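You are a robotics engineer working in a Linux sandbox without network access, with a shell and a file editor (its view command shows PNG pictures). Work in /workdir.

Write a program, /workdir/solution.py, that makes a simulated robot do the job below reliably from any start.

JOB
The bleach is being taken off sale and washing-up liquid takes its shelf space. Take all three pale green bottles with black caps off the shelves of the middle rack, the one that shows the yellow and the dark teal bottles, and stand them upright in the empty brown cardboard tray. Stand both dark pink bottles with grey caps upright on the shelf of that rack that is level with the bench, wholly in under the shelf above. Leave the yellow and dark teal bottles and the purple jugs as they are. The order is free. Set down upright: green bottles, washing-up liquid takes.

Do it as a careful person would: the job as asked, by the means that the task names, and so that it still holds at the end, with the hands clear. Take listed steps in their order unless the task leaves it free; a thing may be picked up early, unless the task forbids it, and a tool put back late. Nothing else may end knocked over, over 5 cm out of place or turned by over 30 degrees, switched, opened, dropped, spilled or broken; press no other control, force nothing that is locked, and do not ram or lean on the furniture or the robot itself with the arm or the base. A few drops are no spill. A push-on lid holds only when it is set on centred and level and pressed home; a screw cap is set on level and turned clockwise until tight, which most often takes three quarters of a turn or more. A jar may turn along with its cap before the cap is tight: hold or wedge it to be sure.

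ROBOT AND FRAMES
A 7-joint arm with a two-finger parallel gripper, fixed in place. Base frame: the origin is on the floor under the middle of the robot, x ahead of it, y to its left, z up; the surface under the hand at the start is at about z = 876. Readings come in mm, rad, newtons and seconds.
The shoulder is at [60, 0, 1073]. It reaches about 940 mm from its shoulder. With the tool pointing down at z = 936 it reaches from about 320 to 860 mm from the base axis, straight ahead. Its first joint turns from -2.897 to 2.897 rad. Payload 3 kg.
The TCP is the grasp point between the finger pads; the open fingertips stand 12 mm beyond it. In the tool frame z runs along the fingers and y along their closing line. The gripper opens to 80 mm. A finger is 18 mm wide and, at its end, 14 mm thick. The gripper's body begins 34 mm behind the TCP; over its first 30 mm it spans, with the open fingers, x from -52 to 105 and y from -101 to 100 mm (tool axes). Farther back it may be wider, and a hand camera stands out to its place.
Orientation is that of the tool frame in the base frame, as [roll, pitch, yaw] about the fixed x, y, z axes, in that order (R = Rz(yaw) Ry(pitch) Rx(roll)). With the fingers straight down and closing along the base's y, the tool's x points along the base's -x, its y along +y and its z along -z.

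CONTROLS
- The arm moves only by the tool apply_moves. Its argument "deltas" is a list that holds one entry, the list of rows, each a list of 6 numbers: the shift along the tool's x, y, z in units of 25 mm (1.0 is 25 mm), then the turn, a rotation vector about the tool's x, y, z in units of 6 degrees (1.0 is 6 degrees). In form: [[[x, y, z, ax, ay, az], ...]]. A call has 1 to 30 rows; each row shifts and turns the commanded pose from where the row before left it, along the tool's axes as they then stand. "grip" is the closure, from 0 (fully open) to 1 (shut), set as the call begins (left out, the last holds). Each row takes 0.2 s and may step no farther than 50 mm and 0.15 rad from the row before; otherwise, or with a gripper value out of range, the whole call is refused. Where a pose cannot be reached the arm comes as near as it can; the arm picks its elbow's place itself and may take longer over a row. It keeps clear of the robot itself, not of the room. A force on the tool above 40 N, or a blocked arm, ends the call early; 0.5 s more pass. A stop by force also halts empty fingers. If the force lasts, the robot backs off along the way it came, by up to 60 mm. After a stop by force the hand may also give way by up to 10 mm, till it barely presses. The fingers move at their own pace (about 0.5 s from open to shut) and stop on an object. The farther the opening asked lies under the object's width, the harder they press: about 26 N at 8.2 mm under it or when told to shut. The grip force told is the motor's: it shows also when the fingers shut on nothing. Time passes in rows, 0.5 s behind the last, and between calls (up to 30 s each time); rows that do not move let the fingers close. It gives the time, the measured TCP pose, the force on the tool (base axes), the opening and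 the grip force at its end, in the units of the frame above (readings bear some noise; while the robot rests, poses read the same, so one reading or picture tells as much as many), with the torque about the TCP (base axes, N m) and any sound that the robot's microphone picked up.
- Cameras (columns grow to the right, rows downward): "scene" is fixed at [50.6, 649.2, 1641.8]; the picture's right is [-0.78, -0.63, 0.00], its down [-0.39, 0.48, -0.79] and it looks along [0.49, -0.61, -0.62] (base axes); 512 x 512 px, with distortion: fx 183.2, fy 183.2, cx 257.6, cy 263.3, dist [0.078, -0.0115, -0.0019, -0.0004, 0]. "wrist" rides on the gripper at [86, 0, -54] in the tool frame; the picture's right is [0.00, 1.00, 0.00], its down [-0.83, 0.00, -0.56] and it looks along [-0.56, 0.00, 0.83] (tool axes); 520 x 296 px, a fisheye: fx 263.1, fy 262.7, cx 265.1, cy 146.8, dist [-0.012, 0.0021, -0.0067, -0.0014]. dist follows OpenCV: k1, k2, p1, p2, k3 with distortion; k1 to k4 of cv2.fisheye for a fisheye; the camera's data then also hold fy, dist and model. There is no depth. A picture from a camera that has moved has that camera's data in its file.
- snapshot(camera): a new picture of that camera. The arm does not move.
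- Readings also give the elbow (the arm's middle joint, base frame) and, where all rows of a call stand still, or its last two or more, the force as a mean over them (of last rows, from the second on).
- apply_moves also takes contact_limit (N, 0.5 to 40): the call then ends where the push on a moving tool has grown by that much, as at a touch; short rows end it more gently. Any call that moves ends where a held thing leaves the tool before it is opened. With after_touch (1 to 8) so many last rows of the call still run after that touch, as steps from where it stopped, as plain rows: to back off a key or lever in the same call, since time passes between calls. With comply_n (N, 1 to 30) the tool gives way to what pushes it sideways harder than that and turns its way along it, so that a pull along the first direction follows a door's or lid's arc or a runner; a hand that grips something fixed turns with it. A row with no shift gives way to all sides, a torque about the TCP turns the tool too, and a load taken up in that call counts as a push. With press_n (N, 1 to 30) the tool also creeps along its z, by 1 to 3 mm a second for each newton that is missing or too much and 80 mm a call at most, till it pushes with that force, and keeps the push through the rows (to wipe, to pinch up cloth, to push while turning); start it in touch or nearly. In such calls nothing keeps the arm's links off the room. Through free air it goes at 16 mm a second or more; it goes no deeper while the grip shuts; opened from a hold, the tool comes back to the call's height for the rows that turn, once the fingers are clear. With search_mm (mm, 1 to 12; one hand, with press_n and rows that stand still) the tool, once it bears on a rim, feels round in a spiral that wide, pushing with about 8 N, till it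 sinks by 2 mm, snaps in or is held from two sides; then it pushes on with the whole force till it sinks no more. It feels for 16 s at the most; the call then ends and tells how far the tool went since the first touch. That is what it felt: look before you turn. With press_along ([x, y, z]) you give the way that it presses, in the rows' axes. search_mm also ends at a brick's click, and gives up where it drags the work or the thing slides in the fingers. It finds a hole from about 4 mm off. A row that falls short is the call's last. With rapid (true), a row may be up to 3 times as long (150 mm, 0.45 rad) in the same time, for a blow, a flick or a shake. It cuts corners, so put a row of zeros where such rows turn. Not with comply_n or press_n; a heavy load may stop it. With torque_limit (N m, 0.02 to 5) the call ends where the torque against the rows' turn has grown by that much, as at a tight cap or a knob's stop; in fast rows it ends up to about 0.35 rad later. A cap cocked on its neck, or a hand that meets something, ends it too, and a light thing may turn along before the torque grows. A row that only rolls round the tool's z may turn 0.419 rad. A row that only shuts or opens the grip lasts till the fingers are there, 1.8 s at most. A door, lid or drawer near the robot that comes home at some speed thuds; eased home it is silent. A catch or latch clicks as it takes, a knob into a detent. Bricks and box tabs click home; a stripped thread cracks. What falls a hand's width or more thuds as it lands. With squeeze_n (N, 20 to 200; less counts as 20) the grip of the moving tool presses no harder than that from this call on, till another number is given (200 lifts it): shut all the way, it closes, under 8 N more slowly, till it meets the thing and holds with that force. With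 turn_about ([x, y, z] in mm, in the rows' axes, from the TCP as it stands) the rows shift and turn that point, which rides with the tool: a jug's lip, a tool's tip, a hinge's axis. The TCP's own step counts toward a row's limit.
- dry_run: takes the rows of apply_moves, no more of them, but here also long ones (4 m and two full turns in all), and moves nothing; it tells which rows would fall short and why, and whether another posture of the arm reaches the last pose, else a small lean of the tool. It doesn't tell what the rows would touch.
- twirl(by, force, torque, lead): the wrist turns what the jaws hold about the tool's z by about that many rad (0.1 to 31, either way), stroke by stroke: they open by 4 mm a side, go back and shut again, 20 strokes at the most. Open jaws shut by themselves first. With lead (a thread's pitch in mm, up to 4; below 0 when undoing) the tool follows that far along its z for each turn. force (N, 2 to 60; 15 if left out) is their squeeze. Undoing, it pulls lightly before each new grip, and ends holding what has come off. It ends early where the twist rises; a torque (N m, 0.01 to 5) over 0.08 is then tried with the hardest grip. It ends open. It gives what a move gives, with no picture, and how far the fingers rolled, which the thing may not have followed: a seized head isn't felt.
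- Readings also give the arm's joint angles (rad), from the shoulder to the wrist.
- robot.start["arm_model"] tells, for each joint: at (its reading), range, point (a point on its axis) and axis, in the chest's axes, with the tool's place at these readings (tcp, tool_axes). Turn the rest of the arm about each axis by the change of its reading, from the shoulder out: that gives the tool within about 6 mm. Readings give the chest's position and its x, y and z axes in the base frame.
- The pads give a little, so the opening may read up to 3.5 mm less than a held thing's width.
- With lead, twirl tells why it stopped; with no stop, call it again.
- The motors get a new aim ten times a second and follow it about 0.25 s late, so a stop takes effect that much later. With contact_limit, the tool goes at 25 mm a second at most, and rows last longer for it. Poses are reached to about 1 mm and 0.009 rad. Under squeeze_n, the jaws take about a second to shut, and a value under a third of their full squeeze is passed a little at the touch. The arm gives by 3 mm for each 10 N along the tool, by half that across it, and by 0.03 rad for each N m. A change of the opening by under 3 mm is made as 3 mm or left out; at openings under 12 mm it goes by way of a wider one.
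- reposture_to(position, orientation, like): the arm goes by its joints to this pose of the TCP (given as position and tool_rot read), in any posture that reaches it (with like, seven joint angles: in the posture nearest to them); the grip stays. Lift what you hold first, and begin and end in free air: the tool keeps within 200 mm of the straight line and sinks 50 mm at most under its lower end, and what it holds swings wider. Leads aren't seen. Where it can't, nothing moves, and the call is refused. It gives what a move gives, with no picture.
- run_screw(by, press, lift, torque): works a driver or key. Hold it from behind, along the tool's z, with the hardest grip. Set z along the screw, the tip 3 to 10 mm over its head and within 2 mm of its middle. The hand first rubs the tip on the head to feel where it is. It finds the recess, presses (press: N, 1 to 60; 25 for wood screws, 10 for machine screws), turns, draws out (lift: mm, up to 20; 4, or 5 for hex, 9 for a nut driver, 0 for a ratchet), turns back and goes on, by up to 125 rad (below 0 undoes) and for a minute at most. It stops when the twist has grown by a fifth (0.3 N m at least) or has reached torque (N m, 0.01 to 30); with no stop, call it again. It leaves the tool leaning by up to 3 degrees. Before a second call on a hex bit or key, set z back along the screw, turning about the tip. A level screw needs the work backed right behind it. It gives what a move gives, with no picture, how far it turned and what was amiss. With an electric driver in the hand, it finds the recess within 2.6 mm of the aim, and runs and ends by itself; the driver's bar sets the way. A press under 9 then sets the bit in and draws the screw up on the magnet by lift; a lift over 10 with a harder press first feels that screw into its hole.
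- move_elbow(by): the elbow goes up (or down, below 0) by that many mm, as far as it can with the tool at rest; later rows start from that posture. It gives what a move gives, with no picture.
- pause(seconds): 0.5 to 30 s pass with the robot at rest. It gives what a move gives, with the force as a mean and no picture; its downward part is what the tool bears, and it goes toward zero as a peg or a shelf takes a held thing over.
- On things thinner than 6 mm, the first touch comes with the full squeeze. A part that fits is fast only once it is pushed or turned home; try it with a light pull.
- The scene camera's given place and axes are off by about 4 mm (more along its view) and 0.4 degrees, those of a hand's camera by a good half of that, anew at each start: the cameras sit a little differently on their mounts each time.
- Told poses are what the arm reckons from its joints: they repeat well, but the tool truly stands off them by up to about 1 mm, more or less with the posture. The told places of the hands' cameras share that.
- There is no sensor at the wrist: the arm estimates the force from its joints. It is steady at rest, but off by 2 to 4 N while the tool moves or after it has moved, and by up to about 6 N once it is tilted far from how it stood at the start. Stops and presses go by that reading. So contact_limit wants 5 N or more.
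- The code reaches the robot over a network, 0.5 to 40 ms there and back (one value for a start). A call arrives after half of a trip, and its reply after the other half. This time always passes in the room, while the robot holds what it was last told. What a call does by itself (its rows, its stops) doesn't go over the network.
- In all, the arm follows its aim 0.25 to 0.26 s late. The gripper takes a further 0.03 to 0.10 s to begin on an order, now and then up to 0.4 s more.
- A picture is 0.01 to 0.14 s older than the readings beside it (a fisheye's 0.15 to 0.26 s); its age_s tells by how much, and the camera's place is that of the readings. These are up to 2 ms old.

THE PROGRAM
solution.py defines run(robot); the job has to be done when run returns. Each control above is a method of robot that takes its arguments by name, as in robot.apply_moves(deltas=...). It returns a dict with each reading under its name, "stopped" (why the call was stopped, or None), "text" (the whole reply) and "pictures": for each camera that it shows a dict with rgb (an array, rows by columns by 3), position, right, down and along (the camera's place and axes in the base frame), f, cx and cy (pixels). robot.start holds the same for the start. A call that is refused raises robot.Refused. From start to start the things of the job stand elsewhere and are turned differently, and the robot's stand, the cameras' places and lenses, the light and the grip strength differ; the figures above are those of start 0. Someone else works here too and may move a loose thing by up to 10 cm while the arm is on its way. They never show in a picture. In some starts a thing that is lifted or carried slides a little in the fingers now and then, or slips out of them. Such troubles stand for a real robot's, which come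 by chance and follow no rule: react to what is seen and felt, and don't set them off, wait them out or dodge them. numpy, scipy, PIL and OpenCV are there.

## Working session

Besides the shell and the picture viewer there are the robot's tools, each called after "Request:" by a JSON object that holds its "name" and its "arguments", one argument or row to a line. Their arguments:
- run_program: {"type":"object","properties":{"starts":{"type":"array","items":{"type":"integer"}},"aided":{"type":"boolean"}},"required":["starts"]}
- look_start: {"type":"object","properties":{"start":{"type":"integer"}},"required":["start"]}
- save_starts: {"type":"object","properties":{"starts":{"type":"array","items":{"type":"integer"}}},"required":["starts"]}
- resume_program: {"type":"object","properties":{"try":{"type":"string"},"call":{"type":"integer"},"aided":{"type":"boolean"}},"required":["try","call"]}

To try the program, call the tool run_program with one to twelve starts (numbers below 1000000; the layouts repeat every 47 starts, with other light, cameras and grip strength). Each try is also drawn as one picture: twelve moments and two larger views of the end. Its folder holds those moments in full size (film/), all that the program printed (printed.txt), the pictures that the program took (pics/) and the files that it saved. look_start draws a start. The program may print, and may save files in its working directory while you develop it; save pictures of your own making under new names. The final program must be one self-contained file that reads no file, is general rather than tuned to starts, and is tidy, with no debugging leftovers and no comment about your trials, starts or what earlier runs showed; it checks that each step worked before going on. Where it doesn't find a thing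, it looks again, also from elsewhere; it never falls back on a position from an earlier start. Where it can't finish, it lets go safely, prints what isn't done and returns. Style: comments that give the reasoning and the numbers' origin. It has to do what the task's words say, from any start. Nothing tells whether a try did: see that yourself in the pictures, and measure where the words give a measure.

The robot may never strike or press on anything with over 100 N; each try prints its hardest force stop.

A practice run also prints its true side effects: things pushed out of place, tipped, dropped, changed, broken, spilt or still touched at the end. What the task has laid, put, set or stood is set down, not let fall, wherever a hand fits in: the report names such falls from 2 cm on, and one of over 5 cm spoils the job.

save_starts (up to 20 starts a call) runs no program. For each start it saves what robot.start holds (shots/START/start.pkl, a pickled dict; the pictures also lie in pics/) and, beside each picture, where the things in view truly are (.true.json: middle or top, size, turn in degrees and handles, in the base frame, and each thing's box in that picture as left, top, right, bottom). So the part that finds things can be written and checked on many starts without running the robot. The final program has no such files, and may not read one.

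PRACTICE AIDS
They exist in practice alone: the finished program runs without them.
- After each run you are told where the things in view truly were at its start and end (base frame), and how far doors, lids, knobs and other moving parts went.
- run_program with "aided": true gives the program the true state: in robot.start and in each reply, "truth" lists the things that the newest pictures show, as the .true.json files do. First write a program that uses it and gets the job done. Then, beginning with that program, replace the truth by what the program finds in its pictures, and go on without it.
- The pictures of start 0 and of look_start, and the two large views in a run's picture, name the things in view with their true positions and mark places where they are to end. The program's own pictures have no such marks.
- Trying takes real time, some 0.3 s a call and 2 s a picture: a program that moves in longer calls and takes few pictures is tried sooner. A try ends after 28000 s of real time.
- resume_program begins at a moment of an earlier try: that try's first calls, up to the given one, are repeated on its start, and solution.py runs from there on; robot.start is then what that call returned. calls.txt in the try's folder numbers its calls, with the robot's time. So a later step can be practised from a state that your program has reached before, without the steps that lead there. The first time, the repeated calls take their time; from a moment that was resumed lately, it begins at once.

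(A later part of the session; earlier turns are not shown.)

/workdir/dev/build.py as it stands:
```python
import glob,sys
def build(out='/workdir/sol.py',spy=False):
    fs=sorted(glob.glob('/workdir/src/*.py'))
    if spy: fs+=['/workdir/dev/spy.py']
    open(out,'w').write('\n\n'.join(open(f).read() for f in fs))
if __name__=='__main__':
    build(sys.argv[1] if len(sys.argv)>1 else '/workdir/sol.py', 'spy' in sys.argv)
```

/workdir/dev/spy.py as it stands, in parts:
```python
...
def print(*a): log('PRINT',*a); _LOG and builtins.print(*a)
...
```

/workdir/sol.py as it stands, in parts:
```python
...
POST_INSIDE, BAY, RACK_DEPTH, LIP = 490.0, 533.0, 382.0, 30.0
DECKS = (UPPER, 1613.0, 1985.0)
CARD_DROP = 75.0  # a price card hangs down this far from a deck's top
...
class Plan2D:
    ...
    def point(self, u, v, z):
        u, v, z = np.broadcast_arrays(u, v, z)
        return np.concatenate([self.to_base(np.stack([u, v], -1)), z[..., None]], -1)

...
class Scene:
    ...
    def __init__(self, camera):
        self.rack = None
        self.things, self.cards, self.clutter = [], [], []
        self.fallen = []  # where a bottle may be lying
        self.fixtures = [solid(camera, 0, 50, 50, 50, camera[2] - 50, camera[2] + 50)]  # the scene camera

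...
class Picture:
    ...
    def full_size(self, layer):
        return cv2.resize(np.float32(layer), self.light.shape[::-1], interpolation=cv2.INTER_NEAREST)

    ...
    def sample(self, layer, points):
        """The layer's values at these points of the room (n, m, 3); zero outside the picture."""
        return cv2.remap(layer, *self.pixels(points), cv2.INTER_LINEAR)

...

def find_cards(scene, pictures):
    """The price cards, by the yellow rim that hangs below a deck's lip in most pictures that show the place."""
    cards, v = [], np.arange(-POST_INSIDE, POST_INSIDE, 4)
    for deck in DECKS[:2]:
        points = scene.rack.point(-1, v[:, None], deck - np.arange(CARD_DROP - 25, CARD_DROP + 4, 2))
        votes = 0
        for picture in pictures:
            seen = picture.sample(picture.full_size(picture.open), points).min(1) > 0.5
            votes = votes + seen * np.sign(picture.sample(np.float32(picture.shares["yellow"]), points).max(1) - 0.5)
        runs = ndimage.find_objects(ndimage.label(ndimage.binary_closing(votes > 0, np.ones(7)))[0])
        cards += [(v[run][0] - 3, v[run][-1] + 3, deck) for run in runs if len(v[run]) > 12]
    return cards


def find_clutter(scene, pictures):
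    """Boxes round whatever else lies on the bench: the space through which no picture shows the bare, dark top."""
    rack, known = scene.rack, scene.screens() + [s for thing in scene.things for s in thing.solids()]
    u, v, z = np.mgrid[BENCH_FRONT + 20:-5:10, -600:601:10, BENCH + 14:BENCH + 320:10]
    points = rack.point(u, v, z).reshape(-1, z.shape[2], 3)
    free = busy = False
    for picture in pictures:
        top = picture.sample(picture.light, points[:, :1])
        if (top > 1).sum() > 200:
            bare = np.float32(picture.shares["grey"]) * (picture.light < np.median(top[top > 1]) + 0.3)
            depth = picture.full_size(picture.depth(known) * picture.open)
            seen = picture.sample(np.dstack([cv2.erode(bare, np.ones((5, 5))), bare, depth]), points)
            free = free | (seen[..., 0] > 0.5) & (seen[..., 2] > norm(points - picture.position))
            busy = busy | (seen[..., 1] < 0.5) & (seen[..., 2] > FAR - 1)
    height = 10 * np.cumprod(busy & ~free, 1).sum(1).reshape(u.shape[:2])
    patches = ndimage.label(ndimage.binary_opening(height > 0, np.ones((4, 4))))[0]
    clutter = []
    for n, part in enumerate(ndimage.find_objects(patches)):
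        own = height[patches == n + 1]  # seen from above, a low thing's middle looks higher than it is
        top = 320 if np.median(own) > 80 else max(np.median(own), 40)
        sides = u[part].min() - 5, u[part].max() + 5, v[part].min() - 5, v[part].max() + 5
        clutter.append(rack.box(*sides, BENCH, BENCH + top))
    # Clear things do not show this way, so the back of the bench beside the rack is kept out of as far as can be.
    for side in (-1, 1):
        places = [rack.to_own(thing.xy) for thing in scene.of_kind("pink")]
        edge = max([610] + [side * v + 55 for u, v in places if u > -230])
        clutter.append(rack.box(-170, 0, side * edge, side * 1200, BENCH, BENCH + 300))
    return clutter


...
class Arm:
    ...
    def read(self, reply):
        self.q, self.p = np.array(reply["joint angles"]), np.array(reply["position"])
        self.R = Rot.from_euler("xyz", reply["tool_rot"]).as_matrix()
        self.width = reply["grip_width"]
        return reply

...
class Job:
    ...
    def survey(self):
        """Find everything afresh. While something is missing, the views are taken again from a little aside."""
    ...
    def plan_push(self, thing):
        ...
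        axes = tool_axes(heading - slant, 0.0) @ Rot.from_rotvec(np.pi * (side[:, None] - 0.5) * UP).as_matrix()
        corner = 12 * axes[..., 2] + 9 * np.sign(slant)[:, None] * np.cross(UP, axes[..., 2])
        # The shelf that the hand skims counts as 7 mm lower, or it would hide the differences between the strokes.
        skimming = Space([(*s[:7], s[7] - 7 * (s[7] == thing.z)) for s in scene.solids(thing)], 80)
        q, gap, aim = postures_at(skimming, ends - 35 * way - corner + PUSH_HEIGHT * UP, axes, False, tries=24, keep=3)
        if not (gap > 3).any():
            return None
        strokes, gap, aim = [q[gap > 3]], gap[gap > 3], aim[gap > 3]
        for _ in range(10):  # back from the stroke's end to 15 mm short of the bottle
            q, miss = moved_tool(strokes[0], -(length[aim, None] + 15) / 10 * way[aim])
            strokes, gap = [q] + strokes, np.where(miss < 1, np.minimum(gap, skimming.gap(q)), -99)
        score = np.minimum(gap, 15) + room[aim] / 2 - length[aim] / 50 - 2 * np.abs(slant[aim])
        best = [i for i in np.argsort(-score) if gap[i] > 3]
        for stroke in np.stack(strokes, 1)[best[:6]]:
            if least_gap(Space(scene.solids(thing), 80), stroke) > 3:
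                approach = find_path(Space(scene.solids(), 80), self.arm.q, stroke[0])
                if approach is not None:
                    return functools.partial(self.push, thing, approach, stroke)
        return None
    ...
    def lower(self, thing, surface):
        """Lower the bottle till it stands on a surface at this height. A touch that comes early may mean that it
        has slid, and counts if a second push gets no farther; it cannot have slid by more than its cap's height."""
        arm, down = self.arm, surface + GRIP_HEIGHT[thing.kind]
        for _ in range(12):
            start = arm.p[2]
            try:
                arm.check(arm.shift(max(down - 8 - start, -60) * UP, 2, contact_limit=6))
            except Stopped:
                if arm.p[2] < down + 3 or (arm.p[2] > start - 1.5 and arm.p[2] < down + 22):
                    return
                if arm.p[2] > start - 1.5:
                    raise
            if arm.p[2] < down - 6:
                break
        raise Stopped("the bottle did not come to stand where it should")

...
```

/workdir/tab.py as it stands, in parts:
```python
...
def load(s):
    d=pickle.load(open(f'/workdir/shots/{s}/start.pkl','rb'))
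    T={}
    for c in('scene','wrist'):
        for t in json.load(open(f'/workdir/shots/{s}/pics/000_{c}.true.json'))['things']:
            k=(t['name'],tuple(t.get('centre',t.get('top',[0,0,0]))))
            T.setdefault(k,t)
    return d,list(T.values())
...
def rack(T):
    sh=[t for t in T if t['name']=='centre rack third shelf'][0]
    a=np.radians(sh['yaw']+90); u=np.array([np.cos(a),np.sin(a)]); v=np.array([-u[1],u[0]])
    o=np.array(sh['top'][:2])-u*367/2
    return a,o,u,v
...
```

```bash
cd /workdir && cp -r src src_bak6 && python3 - <<'E'
p='src/d2_things.py'; s=open(p).read()
old=s[s.index('def find_cards('):s.index('def find_clutter(')]
new='''def find_cards(scene, pictures):
    """The price cards, by the yellow rim that hangs below a deck's lip. They stay where they are, so the pictures of
    all surveys vote. A tie is rather a yellow bottle behind the lip; a stretch that none has shown counts as card."""
    cards, v = [], np.arange(-POST_INSIDE, POST_INSIDE, 4)
    for deck in DECKS[:2]:
        points = scene.rack.point(-1, v[:, None], deck - np.arange(CARD_DROP - 25, CARD_DROP + 4, 2))
        votes = scene.card_votes.setdefault(deck, np.zeros(len(v)))
        for picture in pictures:
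            seen = picture.sample(picture.full_size(picture.open), points).min(1) > 0.5
            yellow = picture.sample(np.float32(picture.shares["yellow"]), points).max(1) > 0.5
            votes += seen * np.where(yellow, 1, -1.05)
        runs = ndimage.find_objects(ndimage.label(ndimage.binary_closing(votes >= 0, np.ones(7)))[0])
        cards += [(v[run][0] - 3, v[run][-1] + 3, deck) for run in runs if len(v[run]) > 12]
    return cards


'''
s=s.replace(old,new); open(p,'w').write(s)
p='src/b_world.py'; s=open(p).read()
s=s.replace('''        self.things, self.cards, self.clutter = [], [], []
''','''        self.things, self.cards, self.clutter, self.card_votes = [], [], [], {}
''');open(p,'w').write(s)
p='src/f_job.py'; s=open(p).read()
s=s.replace('for _ in range(10):\n            try:\n                self.survey()','for _ in range(12):\n            try:\n                self.survey()');open(p,'w').write(s)
E
python3 dev/build.py sol.py; cat > dev/t53.py <<'E'
import pickle,numpy as np,collections
from scipy import ndimage
out=pickle.load(open('/tmp/votes.pkl','rb')); v=np.arange(-490,490,4)
T=[(-470,-368,0),(322,426,0),(-368,-266,1),(165,267,1)]
for w in (1,1.05,1.2):
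    c=collections.Counter(); ph=[]; ext=[]
    for run,res in out.items():
        tot=0
        for k,V in enumerate(res):
            tot=np.where(V<0,w*V,V).sum(1)+tot; cs=[]
            for d in (0,1):
                runs=ndimage.find_objects(ndimage.label(ndimage.binary_closing(tot[d]>=0,np.ones(7)))[0])
                cs+=[(int(v[r][0]-3),int(v[r][-1]+3),d) for r in runs if len(v[r])>12]
            o=[]
            for a,b,d in T:
                m=[x for x in cs if x[2]==d and x[0]<b and x[1]>a]
                o.append('MISS' if not m else 'ok' if min(x[0] for x in m)<a+6 and max(x[1] for x in m)>b-6 and len(m)==1 else 'part')
                if m and (a-m[0][0]>22 or m[-1][1]-b>22): ext.append((run,k,m))
                if o[-1]!='ok': print(run,k,m)
            c[tuple(o)]+=1
            ph+=[(run,k,x) for x in cs if not any(x[2]==d and x[0]<b and x[1]>a for a,b,d in T)]
    print(w,dict(c),'\n phantoms',len(ph),ph[:12],'\n long',len(ext),[e for e in ext if e[2][0][2]==0][:12])
E
python3 dev/t53.py; cat src/d1_picture.py | sed -n 1,90p
```

```text
1 {('ok', 'ok', 'ok', 'ok'): 143} 
 phantoms 18 [('022_start61', 0, (-465, -407, 1)), ('025_start68', 0, (-213, -159, 0)), ('025_start68', 1, (-213, -159, 0)), ('025_start68', 2, (-213, -159, 0)), ('025_start68', 3, (-213, -159, 0)), ('027_start31', 0, (-161, -107, 1)), ('027_start34', 0, (-161, -103, 1)), ('030_start78', 0, (-161, -103, 1)), ('031_start107', 0, (387, 477, 1)), ('031_start107', 1, (387, 461, 1)), ('031_start109', 0, (-469, -407, 1)), ('031_start109', 1, (-469, -407, 1))] 
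 long 107 [('022_start65', 0, [(271, 433, 0)]), ('022_start66', 0, [(255, 433, 0)]), ('025_start66', 0, [(259, 429, 0)]), ('026_start66', 0, [(255, 429, 0)]), ('026_start66', 1, [(255, 429, 0)]), ('029_start6', 0, [(287, 425, 0)]), ('029_start6', 1, [(295, 429, 0)]), ('029_start6', 2, [(295, 429, 0)]), ('029_start6', 3, [(295, 429, 0)]), ('029_start6', 4, [(295, 429, 0)]), ('030_start54', 0, [(275, 425, 0)]), ('030_start54', 1, [(275, 425, 0)])]
029_start2 0 []
031_start115 0 [(319, 389, 0)]
1.05 {('ok', 'ok', 'ok', 'ok'): 141, ('ok', 'MISS', 'ok', 'ok'): 1, ('ok', 'part', 'ok', 'ok'): 1} 
 phantoms 17 [('022_start61', 0, (-465, -407, 1)), ('027_start31', 0, (-161, -107, 1)), ('027_start34', 0, (-161, -103, 1)), ('030_start61', 0, (-457, -403, 1)), ('030_start61', 1, (-457, -403, 1)), ('030_start61', 2, (-457, -403, 1)), ('030_start78', 0, (-161, -103, 1)), ('031_start107', 0, (387, 477, 1)), ('031_start107', 1, (387, 461, 1)), ('031_start109', 0, (-469, -407, 1)), ('031_start109', 1, (-469, -407, 1)), ('031_start112', 0, (-461, -403, 1))] 
 long 99 [('029_start6', 0, [(295, 425, 0)]), ('029_start6', 1, [(295, 429, 0)]), ('029_start6', 2, [(295, 429, 0)]), ('029_start6', 3, [(295, 429, 0)]), ('029_start6', 4, [(295, 429, 0)]), ('030_start54', 0, [(279, 425, 0)]), ('030_start54', 1, [(275, 425, 0)]), ('030_start54', 2, [(279, 425, 0)]), ('030_start56', 0, [(295, 425, 0)]), ('030_start56', 1, [(295, 425, 0)]), ('030_start56', 2, [(295, 429, 0)])]
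029_start2 0 []
031_start115 0 [(319, 389, 0)]
1.2 {('ok', 'ok', 'ok', 'ok'): 141, ('ok', 'MISS', 'ok', 'ok'): 1, ('ok', 'part', 'ok', 'ok'): 1} 
 phantoms 17 [('022_start61', 0, (-465, -407, 1)), ('027_start31', 0, (-161, -107, 1)), ('027_start34', 0, (-161, -103, 1)), ('030_start61', 0, (-457, -403, 1)), ('030_start61', 1, (-457, -403, 1)), ('030_start61', 2, (-457, -403, 1)), ('030_start78', 0, (-161, -103, 1)), ('031_start107', 0, (387, 477, 1)), ('031_start107', 1, (387, 461, 1)), ('031_start109', 0, (-469, -407, 1)), ('031_start109', 1, (-469, -407, 1)), ('031_start112', 0, (-461, -403, 1))] 
 long 97 [('029_start6', 0, [(295, 425, 0)]), ('029_start6', 1, [(295, 429, 0)]), ('029_start6', 2, [(295, 425, 0)]), ('030_start54', 0, [(279, 425, 0)]), ('030_start54', 1, [(275, 425, 0)]), ('030_start54', 2, [(279, 425, 0)]), ('030_start56', 0, [(295, 425, 0)]), ('030_start56', 1, [(295, 425, 0)]), ('030_start56', 2, [(295, 429, 0)])]
# ------------------------------------------------------------------ pictures
# Colours as (warm, green) = ((R - B) / 2, G - (R + B) / 2) of the channels' logarithms, which shade does not
# change; the room's grey is (0, 0). Then their spread, how much darker than usual they can be (the pale bottles'
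# mirror images in the shelves are darker), and whose they are. Bodies come first, then labels.
COLOURS = [
    (0.00, 0.17, 0.03, -0.8, "green"), (0.27, -0.46, 0.07, -1.6, "pink"), (0.32, 0.04, 0.035, -1.6, "tray"),
    (-0.03, -0.12, 0.03, -0.05, "purple"), (0.13, 0.07, 0.025, -0.05, "purple"),
    (0.85, 0.42, 0.14, -1.6, "yellow"), (0.36, 0.39, 0.07, -1.6, "yellow"),
    (-0.52, 0.44, 0.10, -1.6, "teal"), (-0.30, 0.30, 0.05, -1.6, "teal"), (0.03, 0.29, 0.03, -1.6, "teal"),
    (0.02, 0.00, 0.035, -9, "grey"), (-0.10, 0.00, 0.035, -9, "grey"), (-0.07, 0.07, 0.03, -9, "grey"),
    (-0.16, 0.13, 0.035, -9, "grey"),
]
FAR = 9999.0


class Picture:
    def __init__(self, data, balls):
        """balls: centres and radii of the robot's parts, which hide what lies behind them."""
        self.lens, self.position = data, np.array(data["position"])
        self.axes = np.array([data["right"], data["down"], data["along"]])
        self.fisheye = data["model"] == "fisheye"
        logs = np.log(cv2.GaussianBlur(data["rgb"].astype(np.float32), (0, 0), 0.8) + 4)
        r, g, b = logs.transpose(2, 0, 1)
        self.light, self.tint = logs.mean(2), np.dstack([(r - b) / 2, g - (r + b) / 2])
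        self.rays = self.pixel_rays()
        self.open = self.rays @ self.axes[2] > (np.cos(1.06) if self.fisheye else 0)  # the fisheye's corners are black
        for centre, radius in balls:
            self.open &= ~self.cone(centre, radius + 4)
        self.shares, self.depths = {}, {}
        self.clear_light = np.where(self.full_size(self.open), self.light, np.nan)

    def pixel_rays(self):
        """The directions of every second pixel of every second row."""
        c = self.lens
        K = np.array([[c["f"], 0, c["cx"]], [0, c["fy"], c["cy"]], [0, 0, 1]])
        grid = np.stack(np.meshgrid(*(np.arange(0.5, n, 2) for n in self.light.shape[::-1])), -1)
        flat = (cv2.fisheye if self.fisheye else cv2).undistortPoints(grid.reshape(-1, 1, 2), K, np.array(c["dist"]))
        rays = np.c_[flat[:, 0], np.ones(len(flat))] @ self.axes
        return np.float32(rays / norm(rays)[:, None]).reshape(*grid.shape[:2], 3)

    def remount(self, shift, turn):
        """Correct the camera's place and axes by a shift and a turn, both in its own axes. The turn is about the
        fingertips, 100 mm ahead, so that it leaves them where they were seen."""
        turn = Rot.from_rotvec(turn @ self.axes).as_matrix().T
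        self.position = self.position + shift @ self.axes + 100 * (self.axes[2] - self.axes[2] @ turn)
        self.axes, self.rays, self.depths = self.axes @ turn, self.rays @ np.float32(turn), {}

    def cone(self, centre, radius):
        to = np.float32(centre - self.position)
        return self.rays @ to > (np.sqrt(to @ to - radius ** 2) if norm(to) > radius else -FAR)

    def full_size(self, layer):
        return cv2.resize(np.float32(layer), self.light.shape[::-1], interpolation=cv2.INTER_NEAREST)

    def pixels(self, points):
        """Column and row of points in the room; outside the picture for those behind the camera."""
        c, k = self.lens, np.float32(self.lens["dist"])
        x, y, z = np.moveaxis(np.float32(points - self.position) @ np.float32(self.axes.T), -1, 0)
        r = np.sqrt(x * x + y * y) + 1e-6
        angle = np.minimum(np.arctan2(r, z), 1.4 if self.fisheye else 1.15)
        if self.fisheye:
            t = angle ** 2
            scale = angle * (1 + t * (k[0] + t * (k[1] + t * (k[2] + t * k[3])))) / r
            x, y = x * scale, y * scale
        else:
            x, y = x * np.tan(angle) / r, y * np.tan(angle) / r
            t = x * x + y * y
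            scale = 1 + t * (k[0] + t * (k[1] + t * k[4])) + 2 * (k[2] * y + k[3] * x)
            x, y = x * scale + k[3] * t, y * scale + k[2] * t
        return x * np.float32(c["f"]) + np.float32(c["cx"]), y * np.float32(c["fy"]) + np.float32(c["cy"])

    def sample(self, layer, points):
        """The layer's values at these points of the room (n, m, 3); zero outside the picture."""
        return cv2.remap(layer, *self.pixels(points), cv2.INTER_LINEAR)

    def classify(self, cast, usual):
        """Each pixel's share in each kind, given the camera's colour cast and usual brightness. Gloss pales a colour,
        so its spread is wider towards grey; grain makes the colour of dark pixels less sure."""
        warm, green = np.moveaxis(self.tint - np.float32(cast), -1, 0)
        grain = 0.25 * np.exp(-2 * self.light)
        odds = {}
        for a, b, spread, darkest, kind in COLOURS:
            size = float(np.hypot(a, b))
            across, along = spread ** 2 + grain, spread ** 2 + grain + (0.2 * size) ** 2
            off = ((warm * b - green * a) / size) ** 2 / across + ((warm * a + green * b) / size - size) ** 2 / along
            odds[kind] = odds.get(kind, 0) + np.exp(-off / 2) / np.sqrt(across * along) * (self.light > usual + darkest)
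        total = sum(odds.values()) + 1.0
        self.shares = {kind: np.float16(value / total) for kind, value in odds.items()}

    def depth(self, solids):
```

```bash
cd /workdir && python3 - <<'E'
p='src/d2_things.py'; s=open(p).read()
s=s.replace('''all surveys vote. A tie is rather a yellow bottle behind the lip; a stretch that none has shown counts as card."""''','''all surveys vote. To be safe, a stretch of lip counts as a card until more pictures speak against one than for."""''')
s=s.replace("np.where(yellow, 1, -1.05)","np.where(yellow, 1, -1)")
open(p,'w').write(s)
E
awk 'length>120{print FILENAME": "FNR}' src/*.py; python3 dev/build.py sol.py; python3 dev/build.py solution.py spy; cat dev/spy.py; cat dev/ev.sh
```

```text
# development only: log what happens
import pickle,builtins,os,time
_TR=_LOG and open('trace.txt','a')
np.set_printoptions(suppress=True,linewidth=200)
_S={'t':0,'n':0,'truth':{},'job':None}
def log(*a): builtins.print('%6.1f'%_S['t'],*[np.round(x,1) if isinstance(x,(np.ndarray,float,np.floating)) else x for x in a],file=_LOG,flush=True)
def print(*a): log('PRINT',*a); _LOG and builtins.print(*a)
NAMES={'bleach bottle':'green','washing-up liquid bottle':'pink','tray':'tray'}
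def own(p):
    r=_S['job'].scene.rack if _S['job'] else None
    return r.to_own(p).round() if r else np.round(p)
def wrap(cls,name,before=None,after=None):
    f=getattr(cls,name)
    def g(*a,**k):
        if before: before(*a,**k)
        t=time.process_time()
        try: out=f(*a,**k)
        except Trouble as e:
            if not getattr(e,'said',0): e.said=1; log('RAISED',name,type(e).__name__,e,'at',own(_S['job'].arm.p),_S['job'].arm.p[2],'F',_S['job'].arm.force)
            raise
        _S['dt']=time.process_time()-t
        if after: after(out,*a,**k)
        return out
    setattr(cls,name,g)
def _read(out,self,r):
    _S['t']=r.get('clock',0); self.force=np.array(r['wrist_force'])
    if r.get('stopped') and 'by as much as was asked' not in r['stopped']: log('stopped',r['stopped'],'F',self.force,'z',self.p[2])
    if 'sound' in r.get('text','') or r.get('sound'): log('SOUND',r.get('sound'),r.get('text','')[-200:])
    if self.holding and abs(self.width-_S.get('w',0))>.8: log('   width',self.width,'F',self.force,'at',own(self.p),self.p[2])
    _S['w']=self.width
    _LOG and builtins.print(_S['t'],*self.q,*self.p,*self.force,self.width,int(bool(self.holding)),*r['chest position'][:2],file=_TR,flush=True)
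    if norm(np.array(r['chest position'][:2]))>2: log('   SWAY',r['chest position'],self.q.round(2).tolist())
    for t in r.get('truth',[]):
        if t['name'] in ('bleach bottle','washing-up liquid bottle') and self.width<40 and norm(np.array(t['centre'])-self.p+100*UP)<70:
            rel=np.array(t['centre'])-self.p
            if _S.get('rel') is None: _S['rel']=rel
            if abs(rel-_S['rel'])[2]>2.5 or t['tilt']>_S.get('tilt',0)+3: log('   SLID',(rel-_S['rel']).round(),'tilt',t['tilt'],'w',self.width,'at',own(self.p),self.p[2]); _S['rel']=rel
            _S['tilt']=t['tilt']
    if self.width>40: _S['rel']=None
wrap(Arm,'read',after=_read)
def _dev(out,self,reply,camera):
    _S['n']+=1; _S['last']=reply.get('truth',[])
    for t in _S['last']:
        if t['name'] in NAMES: _S['truth'][(NAMES[t['name']],*np.round((t.get('centre') or t['top'])))]=t
    sc=self.scene
    if _LOG: pickle.dump(dict(tag=_S.get('tag','look'),pictures={camera:reply['pictures'][camera]},truth=reply.get('truth',[]),q=self.arm.q,w=self.arm.width,t=_S['t'],load=self.arm.holding,
        mount=self.mounts[camera].copy(),colours=self.colours.get(camera),rack=sc.rack and (sc.rack.xy,sc.rack.yaw),cards=sc.cards,things=[(x.kind,x.xy,x.z,x.yaw) for x in sc.things]),open('v%03d.pkl'%_S['n'],'wb'))
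wrap(Eyes,'develop',after=_dev)
def err(x):
    T=[(norm(np.array(k[1:3])-x.xy),k) for k in _S['truth'] if k[0]==x.kind and abs(k[3]-x.z-50)<100]
    return 'err %.1f'%min(T)[0] if T else ''
def _stock(out,self,kinds):
    sc=self.scene
    log('stock',len(self.pictures),'pics up to',_S['n'],'cpu',_S['dt'],'robot',own(np.zeros(2)),'yaw',np.degrees(sc.rack.yaw),'goods',len(sc.things)-len(sc.of_kind(*WANTED)),'cards',[tuple(int(y) for y in c) for c in sc.cards],'clutter',[(*own(np.array(c[:2])).tolist(),int(c[7]-876)) for c in sc.clutter[:-2]],'MISSING' if sc.missing() else '',sc.missing() or '')
    if len(kinds)>3: log('    ',*[f'{x.kind} {own(x.xy)}{"U" if x.z>1000 else ""} {err(x)};' for x in sc.of_kind(*WANTED)])
wrap(Eyes,'take_stock',after=_stock)
wrap(Job,'__init__',after=lambda o,self,r:_S.update(job=self))
wrap(Job,'survey',before=lambda s:_S.update(tag='look',truth={}))
def _choose(m,self):
    if m and len(m.args)==3: m=m.args; log('PUSH',own(m[0].xy),'stroke',*own(tool_pose(m[2][[0,-1]])[0]),'yaw',np.degrees(np.arctan2(*tool_pose(m[2][0])[1][1::-1,2])-self.scene.rack.yaw),'len',len(m[1]),'cpu',_S['dt'])
    elif m: m=m.args; log('MOVE',m[0].kind,own(m[0].xy),m[0].z,'->',own(m[2]),'up',tool_pose(m[3][0])[1][2].round(2).tolist(),'len',len(m[1]),len(m[3]),'cpu',_S['dt'])
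    else: log('no move; pending',[(t.kind,own(t.xy).tolist()) for t in self.scene.pending()],'cpu',_S['dt'])
wrap(Job,'choose',after=_choose)
def _chk(o,self,cam,things=None,held=None):
    if not o: log('DOUBT',cam,_S['n'],'held' if held else '','tcp',own(self.arm.p),self.arm.p[2],'about',own(self.doubts[-1][1]),'now',[(t.kind,own(t.xy).tolist(),err(t)) for t in self.scene.things if norm(t.xy-_S['xy'][t])>.1])
wrap(Eyes,'check',before=lambda s,cam,things=None,held=None:_S.update(tag='tray' if held else 'put' if things else 'check',xy={t:t.xy.copy() for t in s.scene.things}),after=_chk)
wrap(Job,'way_to',after=lambda o,s,t,sp:log('way_to',len(sp),o and own(o[0]),'cpu',_S['dt']))
wrap(Job,'lower',after=lambda o,s,t,z:log('   put',t.kind,own(s.arm.p),'tcp above nominal',s.arm.p[2]-z-GRIP_HEIGHT[t.kind],'' if s.eyes.sure else 'UNSURE'))
wrap(Job,'take',after=lambda o,s,t:_S.get('last') and (_S.update(tag='hang'),s.eyes.snap('wrist')))
for _n in('follow','rest'): wrap(Arm,_n)
for _n in('reach','take','carry','travel','push'): wrap(Job,_n)
#!/bin/bash
# only the events
for r in "$@"; do echo "== $r $(grep -c MOVE $r/log.txt) moves, $(tail -1 $r/log.txt | cut -c1-150)"; grep -E 'SHAKE|PUSH|RAISED|DOUBT|SLID|way_to|SOUND|width|stopped|UNSURE|nominal (-?[2-9]|-?1[0-9])|pending \[\(' $r/log.txt | cut -c1-200; grep MISSING $r/log.txt | grep -v 'stock [48] pics' | sed -e 's/cards .* clutter/clutter/' | cut -c1-200; done
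```

Request:
{"name": "run_program", "arguments": {
  "starts": [114,118,119,120,123,124,125,126],
  "aided": true
}}

```text
start 114: the program ran to its end; ended at 876 s after 496 calls; force stops 0; side effects: none; picture: runs/032_start114/film.png
truly, at the start (base frame, mm): bleach bottle middle [715.0, 339.0, 976.0], turned 27.0 degrees; tray top [129.0, 389.0, 880.0], turned -40.0 degrees; bleach bottle middle [610.0, 655.0, 976.0], turned 63.0 degrees; bleach bottle middle [391.0, 581.0, 1350.0], turned 50.0 degrees; washing-up liquid bottle middle [518.0, -75.0, 982.0], turned 49.0 degrees; centre rack third shelf top [455.0, 688.0, 876.0], turned -45.0 degrees; washing-up liquid bottle middle [37.0, 637.0, 982.0], turned -123.0 degrees; bleach cap middle [391.0, 581.0, 1446.0], turned 50.0 degrees; bathroom cleaner cap middle [293.0, 670.0, 1475.0], turned -43.0 degrees; bathroom cleaner bottle middle [293.0, 670.0, 1363.0], turned -43.0 degrees; price card middle [543.0, 328.0, 1583.0], turned -45.0 degrees; lemon washing powder box middle [381.0, 542.0, 1713.0], turned -45.0 degrees; price card middle [166.0, 705.0, 1583.0], turned -45.0 degrees; lemon washing powder box middle [489.0, 432.0, 1713.0], turned -44.0 degrees; lemon washing powder box middle [271.0, 650.0, 1713.0], turned -45.0 degrees
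truly, at the end (base frame, mm): bleach bottle middle [243.0, 358.0, 980.0], turned -176.0 degrees; bleach bottle middle [87.0, 483.0, 980.0], turned -153.0 degrees; bleach bottle middle [175.0, 290.0, 980.0], turned -11.0 degrees; washing-up liquid bottle middle [595.0, 402.0, 982.0], turned 59.0 degrees; centre rack third shelf top [455.0, 688.0, 876.0], turned -45.0 degrees; washing-up liquid bottle middle [348.0, 647.0, 983.0], turned 166.0 degrees; price card middle [543.0, 328.0, 1583.0], turned -45.0 degrees; floor cleaner cap middle [605.0, 354.0, 1489.0], turned -53.0 degrees; floor cleaner jug middle [609.0, 349.0, 1371.0], turned -53.0 degrees; lavender washing powder box middle [603.0, 320.0, 1713.0], turned -45.0 degrees; lemon washing powder box middle [489.0, 432.0, 1713.0], turned -44.0 degrees; price card middle [616.0, 256.0, 1215.0], turned -45.0 degrees; lemon washing powder box middle [381.0, 542.0, 1713.0], turned -45.0 degrees; floor cleaner cap middle [753.0, 499.0, 1489.0], turned -49.0 degrees; floor cleaner jug middle [757.0, 494.0, 1371.0], turned -49.0 degrees; floor cleaner cap middle [615.0, 652.0, 1489.0], turned -49.0 degrees
truly, parts that move: spray bottle trigger turns from 0 (shut) to 20 (open) degrees: -0 at the start, -0 to -0 on the way, -0 at the end
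Looking again: a bottle slipped out of the fingers.
Done: all five bottles are seen in their places.

start 118: the program ran to its end; ended at 703 s after 428 calls; force stops 0; side effects: none; picture: runs/032_start118/film.png
truly, at the start (base frame, mm): bleach bottle middle [455.0, -554.0, 976.0], turned 138.0 degrees; tray top [549.0, 13.0, 880.0], turned -43.0 degrees; bleach bottle middle [805.0, -431.0, 976.0], turned 25.0 degrees; bleach bottle middle [702.0, -286.0, 1350.0], turned 105.0 degrees; washing-up liquid bottle middle [170.0, -404.0, 982.0], turned 4.0 degrees; centre rack third shelf top [759.0, -314.0, 876.0], turned -135.0 degrees; washing-up liquid bottle middle [717.0, 314.0, 982.0], turned 2.0 degrees; price card middle [399.0, -402.0, 1583.0], turned -135.0 degrees; floor cleaner cap middle [424.0, -464.0, 1489.0], turned -143.0 degrees; floor cleaner jug middle [420.0, -467.0, 1371.0], turned -143.0 degrees; price card middle [327.0, -474.0, 1215.0], turned -135.0 degrees; lavender washing powder box middle [391.0, -462.0, 1713.0], turned -135.0 degrees; washing-up liquid cap middle [170.0, -404.0, 1084.0], turned 4.0 degrees; lemon washing powder box middle [503.0, -347.0, 1713.0], turned -134.0 degrees
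truly, at the end (base frame, mm): bleach bottle middle [591.0, -85.0, 980.0], turned 82.0 degrees; tray top [549.0, 13.0, 880.0], turned -43.0 degrees; bleach bottle middle [515.0, -23.0, 980.0], turned -41.0 degrees; bleach bottle middle [648.0, -22.0, 980.0], turned 38.0 degrees; washing-up liquid bottle middle [686.0, -236.0, 982.0], turned 83.0 degrees; centre rack third shelf top [759.0, -314.0, 876.0], turned -135.0 degrees; washing-up liquid bottle middle [466.0, -453.0, 982.0], turned -93.0 degrees; price card middle [399.0, -402.0, 1583.0], turned -135.0 degrees; floor cleaner cap middle [424.0, -464.0, 1489.0], turned -143.0 degrees; floor cleaner jug middle [420.0, -467.0, 1371.0], turned -143.0 degrees; lavender washing powder box middle [391.0, -462.0, 1713.0], turned -135.0 degrees; lemon washing powder box middle [503.0, -347.0, 1713.0], turned -134.0 degrees; price card middle [327.0, -474.0, 1215.0], turned -135.0 degrees; lemon washing powder box middle [613.0, -240.0, 1713.0], turned -135.0 degrees; floor cleaner cap middle [569.0, -612.0, 1489.0], turned -139.0 degrees; floor cleaner jug middle [565.0, -615.0, 1371.0], turned -139.0 degrees
truly, parts that move: spray bottle trigger turns from 0 (shut) to 20 (open) degrees: -0 at the start, -0 to -0 on the way, -0 at the end
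Done: all five bottles are seen in their places.

start 119: the program ran to its end; ended at 653 s after 362 calls; force stops 0; side effects: none; picture: runs/032_start119/film.png
truly, at the start (base frame, mm): bleach bottle middle [755.0, 380.0, 976.0], turned -13.0 degrees; tray top [255.0, 331.0, 880.0], turned -125.0 degrees; bleach bottle middle [535.0, 611.0, 976.0], turned 133.0 degrees; bleach bottle middle [561.0, 606.0, 1350.0], turned -162.0 degrees; washing-up liquid bottle middle [614.0, 127.0, 982.0], turned -47.0 degrees; washing-up liquid bottle middle [187.0, 605.0, 982.0], turned 5.0 degrees; bathroom cleaner cap middle [399.0, 635.0, 1475.0], turned -43.0 degrees; price card middle [273.0, 670.0, 1583.0], turned -45.0 degrees; bathroom cleaner bottle middle [399.0, 635.0, 1363.0], turned -43.0 degrees; toilet cleaner cap middle [281.0, 740.0, 1444.0], turned -48.0 degrees; lemon washing powder box middle [377.0, 614.0, 1713.0], turned -45.0 degrees; lemon washing powder box middle [487.0, 507.0, 1713.0], turned -45.0 degrees; toilet cleaner bottle middle [295.0, 725.0, 1343.0], turned -48.0 degrees
truly, at the end (base frame, mm): bleach bottle middle [160.0, 275.0, 980.0], turned -172.0 degrees; tray top [255.0, 331.0, 880.0], turned -125.0 degrees; bleach bottle middle [235.0, 223.0, 980.0], turned -27.0 degrees; bleach bottle middle [348.0, 384.0, 980.0], turned -130.0 degrees; washing-up liquid bottle middle [452.0, 615.0, 982.0], turned -110.0 degrees; washing-up liquid bottle middle [521.0, 544.0, 983.0], turned 31.0 degrees; price card middle [649.0, 293.0, 1583.0], turned -45.0 degrees; floor cleaner cap middle [711.0, 318.0, 1489.0], turned -53.0 degrees; floor cleaner jug middle [715.0, 314.0, 1371.0], turned -53.0 degrees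; lavender washing powder box middle [709.0, 285.0, 1713.0], turned -45.0 degrees; lemon washing powder box middle [595.0, 397.0, 1713.0], turned -44.0 degrees; price card middle [722.0, 220.0, 1215.0], turned -45.0 degrees; lemon washing powder box middle [487.0, 507.0, 1713.0], turned -45.0 degrees; floor cleaner cap middle [859.0, 463.0, 1489.0], turned -49.0 degrees; floor cleaner jug middle [863.0, 459.0, 1371.0], turned -49.0 degrees
truly, parts that move: spray bottle trigger turns from 0 (shut) to 20 (open) degrees: -0 at the start, -0 to -0 on the way, -0 at the end
Done: all five bottles are seen in their places.

start 120: the program ran to its end; ended at 480 s after 324 calls; force stops 0; side effects: none; picture: runs/032_start120/film.png
truly, at the start (base frame, mm): bleach bottle middle [720.0, 359.0, 976.0], turned 150.0 degrees; tray top [315.0, 263.0, 880.0], turned -37.0 degrees; bleach bottle middle [481.0, 537.0, 976.0], turned -177.0 degrees; bleach bottle middle [657.0, 518.0, 1350.0], turned -76.0 degrees; washing-up liquid bottle middle [591.0, 69.0, 982.0], turned -172.0 degrees; centre rack third shelf top [561.0, 653.0, 876.0], turned -45.0 degrees; washing-up liquid bottle middle [255.0, 636.0, 982.0], turned -34.0 degrees; price card middle [649.0, 293.0, 1583.0], turned -45.0 degrees; bathroom cleaner cap middle [399.0, 635.0, 1475.0], turned -43.0 degrees; lemon washing powder box middle [487.0, 507.0, 1713.0], turned -45.0 degrees; bathroom cleaner bottle middle [399.0, 635.0, 1363.0], turned -43.0 degrees
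truly, at the end (base frame, mm): bleach bottle middle [366.0, 161.0, 980.0], turned -160.0 degrees; tray top [315.0, 263.0, 880.0], turned -37.0 degrees; bleach bottle middle [339.0, 299.0, 980.0], turned 132.0 degrees; bleach bottle middle [419.0, 237.0, 980.0], turned 37.0 degrees; washing-up liquid bottle middle [703.0, 368.0, 982.0], turned -179.0 degrees; centre rack third shelf top [561.0, 653.0, 876.0], turned -45.0 degrees; washing-up liquid bottle middle [454.0, 612.0, 983.0], turned -106.0 degrees; price card middle [649.0, 293.0, 1583.0], turned -45.0 degrees; floor cleaner cap middle [711.0, 318.0, 1489.0], turned -53.0 degrees; floor cleaner jug middle [715.0, 314.0, 1371.0], turned -53.0 degrees; lavender washing powder box middle [709.0, 285.0, 1713.0], turned -45.0 degrees; lemon washing powder box middle [595.0, 397.0, 1713.0], turned -44.0 degrees; price card middle [722.0, 220.0, 1215.0], turned -45.0 degrees; lemon washing powder box middle [487.0, 507.0, 1713.0], turned -45.0 degrees; floor cleaner cap middle [859.0, 463.0, 1489.0], turned -49.0 degrees; floor cleaner jug middle [863.0, 459.0, 1371.0], turned -49.0 degrees
truly, parts that move: spray bottle trigger turns from 0 (shut) to 20 (open) degrees: -0 at the start, -0 to -0 on the way, -0 at the end
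Done: all five bottles are seen in their places.

start 123: the program ran to its end; ended at 582 s after 351 calls; force stops 0; side effects: none; picture: runs/032_start123/film.png
truly, at the start (base frame, mm): bleach bottle middle [774.0, -492.0, 976.0], turned -114.0 degrees; tray top [527.0, 160.0, 880.0], turned -152.0 degrees; bleach bottle middle [843.0, 45.0, 976.0], turned -178.0 degrees; bleach bottle middle [830.0, -121.0, 1350.0], turned -42.0 degrees; washing-up liquid bottle middle [541.0, -565.0, 982.0], turned 165.0 degrees; centre rack third shelf top [909.0, -35.0, 876.0], turned -90.0 degrees; washing-up liquid bottle middle [506.0, 411.0, 982.0], turned 77.0 degrees
truly, at the end (base frame, mm): bleach bottle middle [540.0, 109.0, 980.0], turned 12.0 degrees; bleach bottle middle [504.0, 203.0, 980.0], turned -105.0 degrees; bleach bottle middle [634.0, 168.0, 980.0], turned 31.0 degrees; washing-up liquid bottle middle [806.0, -337.0, 982.0], turned -177.0 degrees; centre rack third shelf top [909.0, -35.0, 876.0], turned -90.0 degrees; washing-up liquid bottle middle [799.0, 35.0, 982.0], turned -11.0 degrees; price card middle [716.0, -352.0, 1583.0], turned -90.0 degrees; floor cleaner cap middle [778.0, -378.0, 1489.0], turned -98.0 degrees; floor cleaner jug middle [777.0, -383.0, 1371.0], turned -98.0 degrees; lavender washing powder box middle [753.0, -400.0, 1713.0], turned -90.0 degrees; lemon washing powder box middle [751.0, -240.0, 1713.0], turned -89.0 degrees; price card middle [716.0, -455.0, 1215.0], turned -90.0 degrees; lemon washing powder box middle [753.0, -86.0, 1713.0], turned -90.0 degrees; floor cleaner cap middle [985.0, -380.0, 1489.0], turned -94.0 degrees; floor cleaner jug middle [985.0, -385.0, 1371.0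], turned -94.0 degrees; floor cleaner cap middle [996.0, -174.0, 1489.0], turned -94.0 degrees
truly, parts that move: spray bottle trigger turns from 0 (shut) to 20 (open) degrees: -0 at the start, -0 to -0 on the way, -0 at the end
Done: all five bottles are seen in their places.

start 124: the program ran to its end; ended at 764 s after 451 calls; force stops 0; side effects: none; picture: runs/032_start124/film.png
truly, at the start (base frame, mm): bleach bottle middle [390.0, -750.0, 976.0], turned 127.0 degrees; tray top [358.0, -20.0, 880.0], turned 52.0 degrees; bleach bottle middle [536.0, -535.0, 976.0], turned 53.0 degrees; bleach bottle middle [579.0, -469.0, 1350.0], turned -137.0 degrees; washing-up liquid bottle middle [190.0, -554.0, 982.0], turned -152.0 degrees; centre rack third shelf top [688.0, -385.0, 876.0], turned -135.0 degrees; washing-up liquid bottle middle [610.0, 57.0, 982.0], turned 3.0 degrees; price card middle [328.0, -473.0, 1583.0], turned -135.0 degrees; floor cleaner cap middle [354.0, -535.0, 1489.0], turned -143.0 degrees; floor cleaner jug middle [349.0, -538.0, 1371.0], turned -143.0 degrees; price card middle [256.0, -545.0, 1215.0], turned -135.0 degrees; lemon washing powder box middle [432.0, -418.0, 1713.0], turned -134.0 degrees; lavender washing powder box middle [320.0, -532.0, 1713.0], turned -135.0 degrees; bleach cap middle [579.0, -469.0, 1446.0], turned -137.0 degrees; lemon washing powder box middle [542.0, -310.0, 1713.0], turned -135.0 degrees
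truly, at the end (base frame, mm): bleach bottle middle [455.0, 29.0, 980.0], turned 123.0 degrees; bleach bottle middle [378.0, 89.0, 980.0], turned 81.0 degrees; bleach bottle middle [398.0, -48.0, 980.0], turned -39.0 degrees; washing-up liquid bottle middle [404.0, -522.0, 982.0], turned -131.0 degrees; centre rack third shelf top [688.0, -385.0, 876.0], turned -135.0 degrees; washing-up liquid bottle middle [614.0, -312.0, 982.0], turned -126.0 degrees; price card middle [328.0, -473.0, 1583.0], turned -135.0 degrees; floor cleaner cap middle [354.0, -535.0, 1489.0], turned -143.0 degrees; floor cleaner jug middle [349.0, -538.0, 1371.0], turned -143.0 degrees; lavender washing powder box middle [320.0, -532.0, 1713.0], turned -135.0 degrees; lemon washing powder box middle [432.0, -418.0, 1713.0], turned -134.0 degrees; price card middle [256.0, -545.0, 1215.0], turned -135.0 degrees; lemon washing powder box middle [542.0, -310.0, 1713.0], turned -135.0 degrees; floor cleaner cap middle [499.0, -682.0, 1489.0], turned -139.0 degrees; floor cleaner jug middle [494.0, -686.0, 1371.0], turned -139.0 degrees; floor cleaner cap middle [652.0, -544.0, 1489.0], turned -139.0 degrees
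truly, parts that move: spray bottle trigger turns from 0 (shut) to 20 (open) degrees: -0 at the start, -0 to -0 on the way, -0 at the end
Done: all five bottles are seen in their places.

start 125: the program ran to its end; ended at 536 s after 349 calls; force stops 0; side effects: none; picture: runs/032_start125/film.png
truly, at the start (base frame, mm): bleach bottle middle [347.0, -658.0, 976.0], turned -24.0 degrees; tray top [441.0, 6.0, 880.0], turned -52.0 degrees; bleach bottle middle [756.0, -385.0, 976.0], turned 105.0 degrees; bleach bottle middle [537.0, -325.0, 1350.0], turned -22.0 degrees; washing-up liquid bottle middle [217.0, -279.0, 982.0], turned -101.0 degrees; centre rack third shelf top [688.0, -385.0, 876.0], turned -135.0 degrees; washing-up liquid bottle middle [671.0, 103.0, 982.0], turned -89.0 degrees; bleach cap middle [537.0, -325.0, 1446.0], turned -22.0 degrees; bathroom cleaner cap middle [670.0, -222.0, 1475.0], turned -133.0 degrees; lemon washing powder box middle [542.0, -310.0, 1713.0], turned -135.0 degrees; lemon washing powder box middle [432.0, -418.0, 1713.0], turned -134.0 degrees; floor cleaner jug middle [349.0, -538.0, 1371.0], turned -143.0 degrees; bathroom cleaner bottle middle [670.0, -222.0, 1363.0], turned -133.0 degrees; washing-up liquid cap middle [217.0, -279.0, 1084.0], turned -101.0 degrees; price card middle [705.0, -96.0, 1583.0], turned -135.0 degrees; lemon washing powder box middle [650.0, -200.0, 1713.0], turned -135.0 degrees
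truly, at the end (base frame, mm): bleach bottle middle [482.0, 36.0, 980.0], turned -61.0 degrees; tray top [441.0, 6.0, 880.0], turned -52.0 degrees; bleach bottle middle [539.0, -37.0, 980.0], turned 58.0 degrees; bleach bottle middle [465.0, -100.0, 980.0], turned 0.0 degrees; washing-up liquid bottle middle [665.0, -258.0, 983.0], turned -179.0 degrees; centre rack third shelf top [688.0, -385.0, 876.0], turned -135.0 degrees; washing-up liquid bottle middle [400.0, -523.0, 982.0], turned 166.0 degrees; price card middle [328.0, -473.0, 1583.0], turned -135.0 degrees; floor cleaner cap middle [354.0, -534.0, 1489.0], turned -143.0 degrees; floor cleaner jug middle [349.0, -538.0, 1371.0], turned -143.0 degrees; lavender washing powder box middle [320.0, -532.0, 1713.0], turned -135.0 degrees; lemon washing powder box middle [432.0, -418.0, 1713.0], turned -134.0 degrees; price card middle [256.0, -545.0, 1215.0], turned -135.0 degrees; lemon washing powder box middle [542.0, -310.0, 1713.0], turned -135.0 degrees; floor cleaner cap middle [499.0, -682.0, 1489.0], turned -139.0 degrees; floor cleaner jug middle [494.0, -686.0, 1371.0], turned -139.0 degrees
truly, parts that move: spray bottle trigger turns from 0 (shut) to 20 (open) degrees: -0 at the start, -0 to -0 on the way, -0 at the end
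Done: all five bottles are seen in their places.

start 126: the program ran to its end; ended at 572 s after 352 calls; force stops 0; side effects: none; picture: runs/032_start126/film.png
truly, at the start (base frame, mm): bleach bottle middle [702.0, -217.0, 976.0], turned -136.0 degrees; tray top [266.0, 187.0, 880.0], turned -106.0 degrees; bleach bottle middle [691.0, 261.0, 976.0], turned -26.0 degrees; bleach bottle middle [763.0, 187.0, 1350.0], turned 72.0 degrees; washing-up liquid bottle middle [355.0, -213.0, 982.0], turned -71.0 degrees; centre rack third shelf top [759.0, 215.0, 876.0], turned -90.0 degrees; washing-up liquid bottle middle [514.0, 465.0, 982.0], turned -122.0 degrees; price card middle [566.0, -102.0, 1583.0], turned -90.0 degrees; floor cleaner cap middle [628.0, -128.0, 1489.0], turned -98.0 degrees; floor cleaner jug middle [627.0, -133.0, 1371.0], turned -98.0 degrees; lavender washing powder box middle [603.0, -150.0, 1713.0], turned -90.0 degrees; lemon washing powder box middle [601.0, 10.0, 1713.0], turned -89.0 degrees; price card middle [566.0, -205.0, 1215.0], turned -90.0 degrees; washing-up liquid cap middle [355.0, -213.0, 1084.0], turned -71.0 degrees; lemon washing powder box middle [603.0, 164.0, 1713.0], turned -90.0 degrees
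truly, at the end (base frame, mm): bleach bottle middle [223.0, 201.0, 980.0], turned 118.0 degrees; bleach bottle middle [292.0, 81.0, 980.0], turned -161.0 degrees; bleach bottle middle [338.0, 262.0, 980.0], turned 180.0 degrees; washing-up liquid bottle middle [649.0, -85.0, 982.0], turned -115.0 degrees; centre rack third shelf top [759.0, 215.0, 876.0], turned -90.0 degrees; washing-up liquid bottle middle [653.0, 265.0, 983.0], turned -148.0 degrees; price card middle [566.0, -102.0, 1583.0], turned -90.0 degrees; floor cleaner cap middle [628.0, -128.0, 1489.0], turned -98.0 degrees; floor cleaner jug middle [627.0, -133.0, 1371.0], turned -98.0 degrees; lavender washing powder box middle [603.0, -150.0, 1713.0], turned -90.0 degrees; lemon washing powder box middle [601.0, 10.0, 1713.0], turned -89.0 degrees; price card middle [566.0, -205.0, 1215.0], turned -90.0 degrees; lemon washing powder box middle [603.0, 164.0, 1713.0], turned -90.0 degrees; floor cleaner cap middle [835.0, -130.0, 1489.0], turned -94.0 degrees; floor cleaner jug middle [835.0, -135.0, 1371.0], turned -94.0 degrees; floor cleaner cap middle [846.0, 76.0, 1489.0], turned -94.0 degrees
truly, parts that move: spray bottle trigger turns from 0 (shut) to 20 (open) degrees: -0 at the start, -0 to -0 on the way, -0 at the end
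Done: all five bottles are seen in their places.
```

```bash
cd /workdir && dev/ev.sh runs/032_*; grep -h stock runs/032_start114/log.txt | cut -c1-260
```

```text
== runs/032_start114 6 moves,  876.2 PRINT Done: all five bottles are seen in their places.
 252.5 RAISED follow Strayed the arm cannot keep to its path at [-239. -403.] 1346.8 F [-0.7  2.7 -4.4]
 252.5 way_to 1 [-212.  117.] cpu 1.0
 363.3 stopped stopped in row 11: the held thing left the tool; the commanded pose is now the measured one F [-3.9 -0.7  1.8] z 1107.0
 363.3    width 0.0 F [-3.9 -0.7  1.8] at [ 124. -394.] 1107.0
 363.3    SLID [ 14.  -8. -34.] tilt 1 w 0.0 at [ 124. -394.] 1107.0
 363.3 RAISED follow Slipped a bottle slipped out of the fingers at [ 124. -394.] 1107.0 F [-3.9 -0.7  1.8]
 839.2 RAISED follow Strayed the elbow could not be swung (it found no way there; nothing moved) at [-331. -178.] 1703.7 F [-2.9 -1.3  3.1]
== runs/032_start118 5 moves,  703.3 PRINT Done: all five bottles are seen in their places.
 199.2 DOUBT wrist 31  tcp [-187.   32.] 1077.8 about [-187.   32.] now []
== runs/032_start119 5 moves,  652.8 PRINT Done: all five bottles are seen in their places.
== runs/032_start120 5 moves,  480.0 PRINT Done: all five bottles are seen in their places.
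== runs/032_start123 5 moves,  581.8 PRINT Done: all five bottles are seen in their places.
 331.4    SLID [-5. -4.  3.] tilt 2 w 30.0 at [-95. -15.] 1227.3
 344.0    put green [-168.  155.] tcp above nominal -2.6 
== runs/032_start124 5 moves,  763.6 PRINT Done: all five bottles are seen in their places.
 128.5 PUSH [ 188. -213.] stroke [ 172. -151.] [ 188. -244.] yaw -96.0 len 126 cpu 15.9
 448.5    SLID [-0.  2. -3.] tilt 1 w 29.1 at [-360.  113.] 1102.9
 451.8    put green [-360.  114.] tcp above nominal 2.3 
== runs/032_start125 5 moves,  535.6 PRINT Done: all five bottles are seen in their places.
== runs/032_start126 5 moves,  571.8 PRINT Done: all five bottles are seen in their places.
  42.9 stock 8 pics up to 8 cpu 3.2 robot [-617. -169.] yaw 44.6 goods 0 cards [(-481, -367, 1250), (-173, -115, 1250), (87, 153, 1250), (187, 241, 1250), (327, 437, 1250), (-373, 281, 1613)] clutter [(-82.0, -225.0, 50)]  
 113.1 stock 15 pics up to 15 cpu 15.4 robot [-616. -167.] yaw 44.8 goods 14 cards [(-481, -367, 1250), (319, 433, 1250), (-373, -259, 1613), (135, 277, 1613)] clutter [(-82.0, -225.0, 50)]  
 407.0 stock 4 pics up to 47 cpu 2.2 robot [-620. -165.] yaw 45.0 goods 0 cards [(-477, -367, 1250), (319, 433, 1250), (-373, -259, 1613), (135, 277, 1613)] clutter [(-82.0, -225.0, 50)] MISSING ['green']
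 466.3 stock 11 pics up to 54 cpu 10.6 robot [-617. -165.] yaw 44.9 goods 14 cards [(-477, -367, 1250), (319, 433, 1250), (-373, -263, 1613), (135, 277, 1613)] clutter [(-82.0, -225.0, 50)]  
 803.4 stock 4 pics up to 116 cpu 1.5 robot [-621. -165.] yaw 44.8 goods 0 cards [(-477, -367, 1250), (319, 433, 1250), (-373, -263, 1613), (135, 277, 1613)] clutter [(-82.0, -220.0, 60)]  
 864.3 stock 11 pics up to 123 cpu 10.8 robot [-618. -164.] yaw 45.0 goods 14 cards [(-477, -367, 1250), (319, 433, 1250), (-373, -263, 1613), (163, 277, 1613)] clutter [(-82.0, -225.0, 50)]  
```

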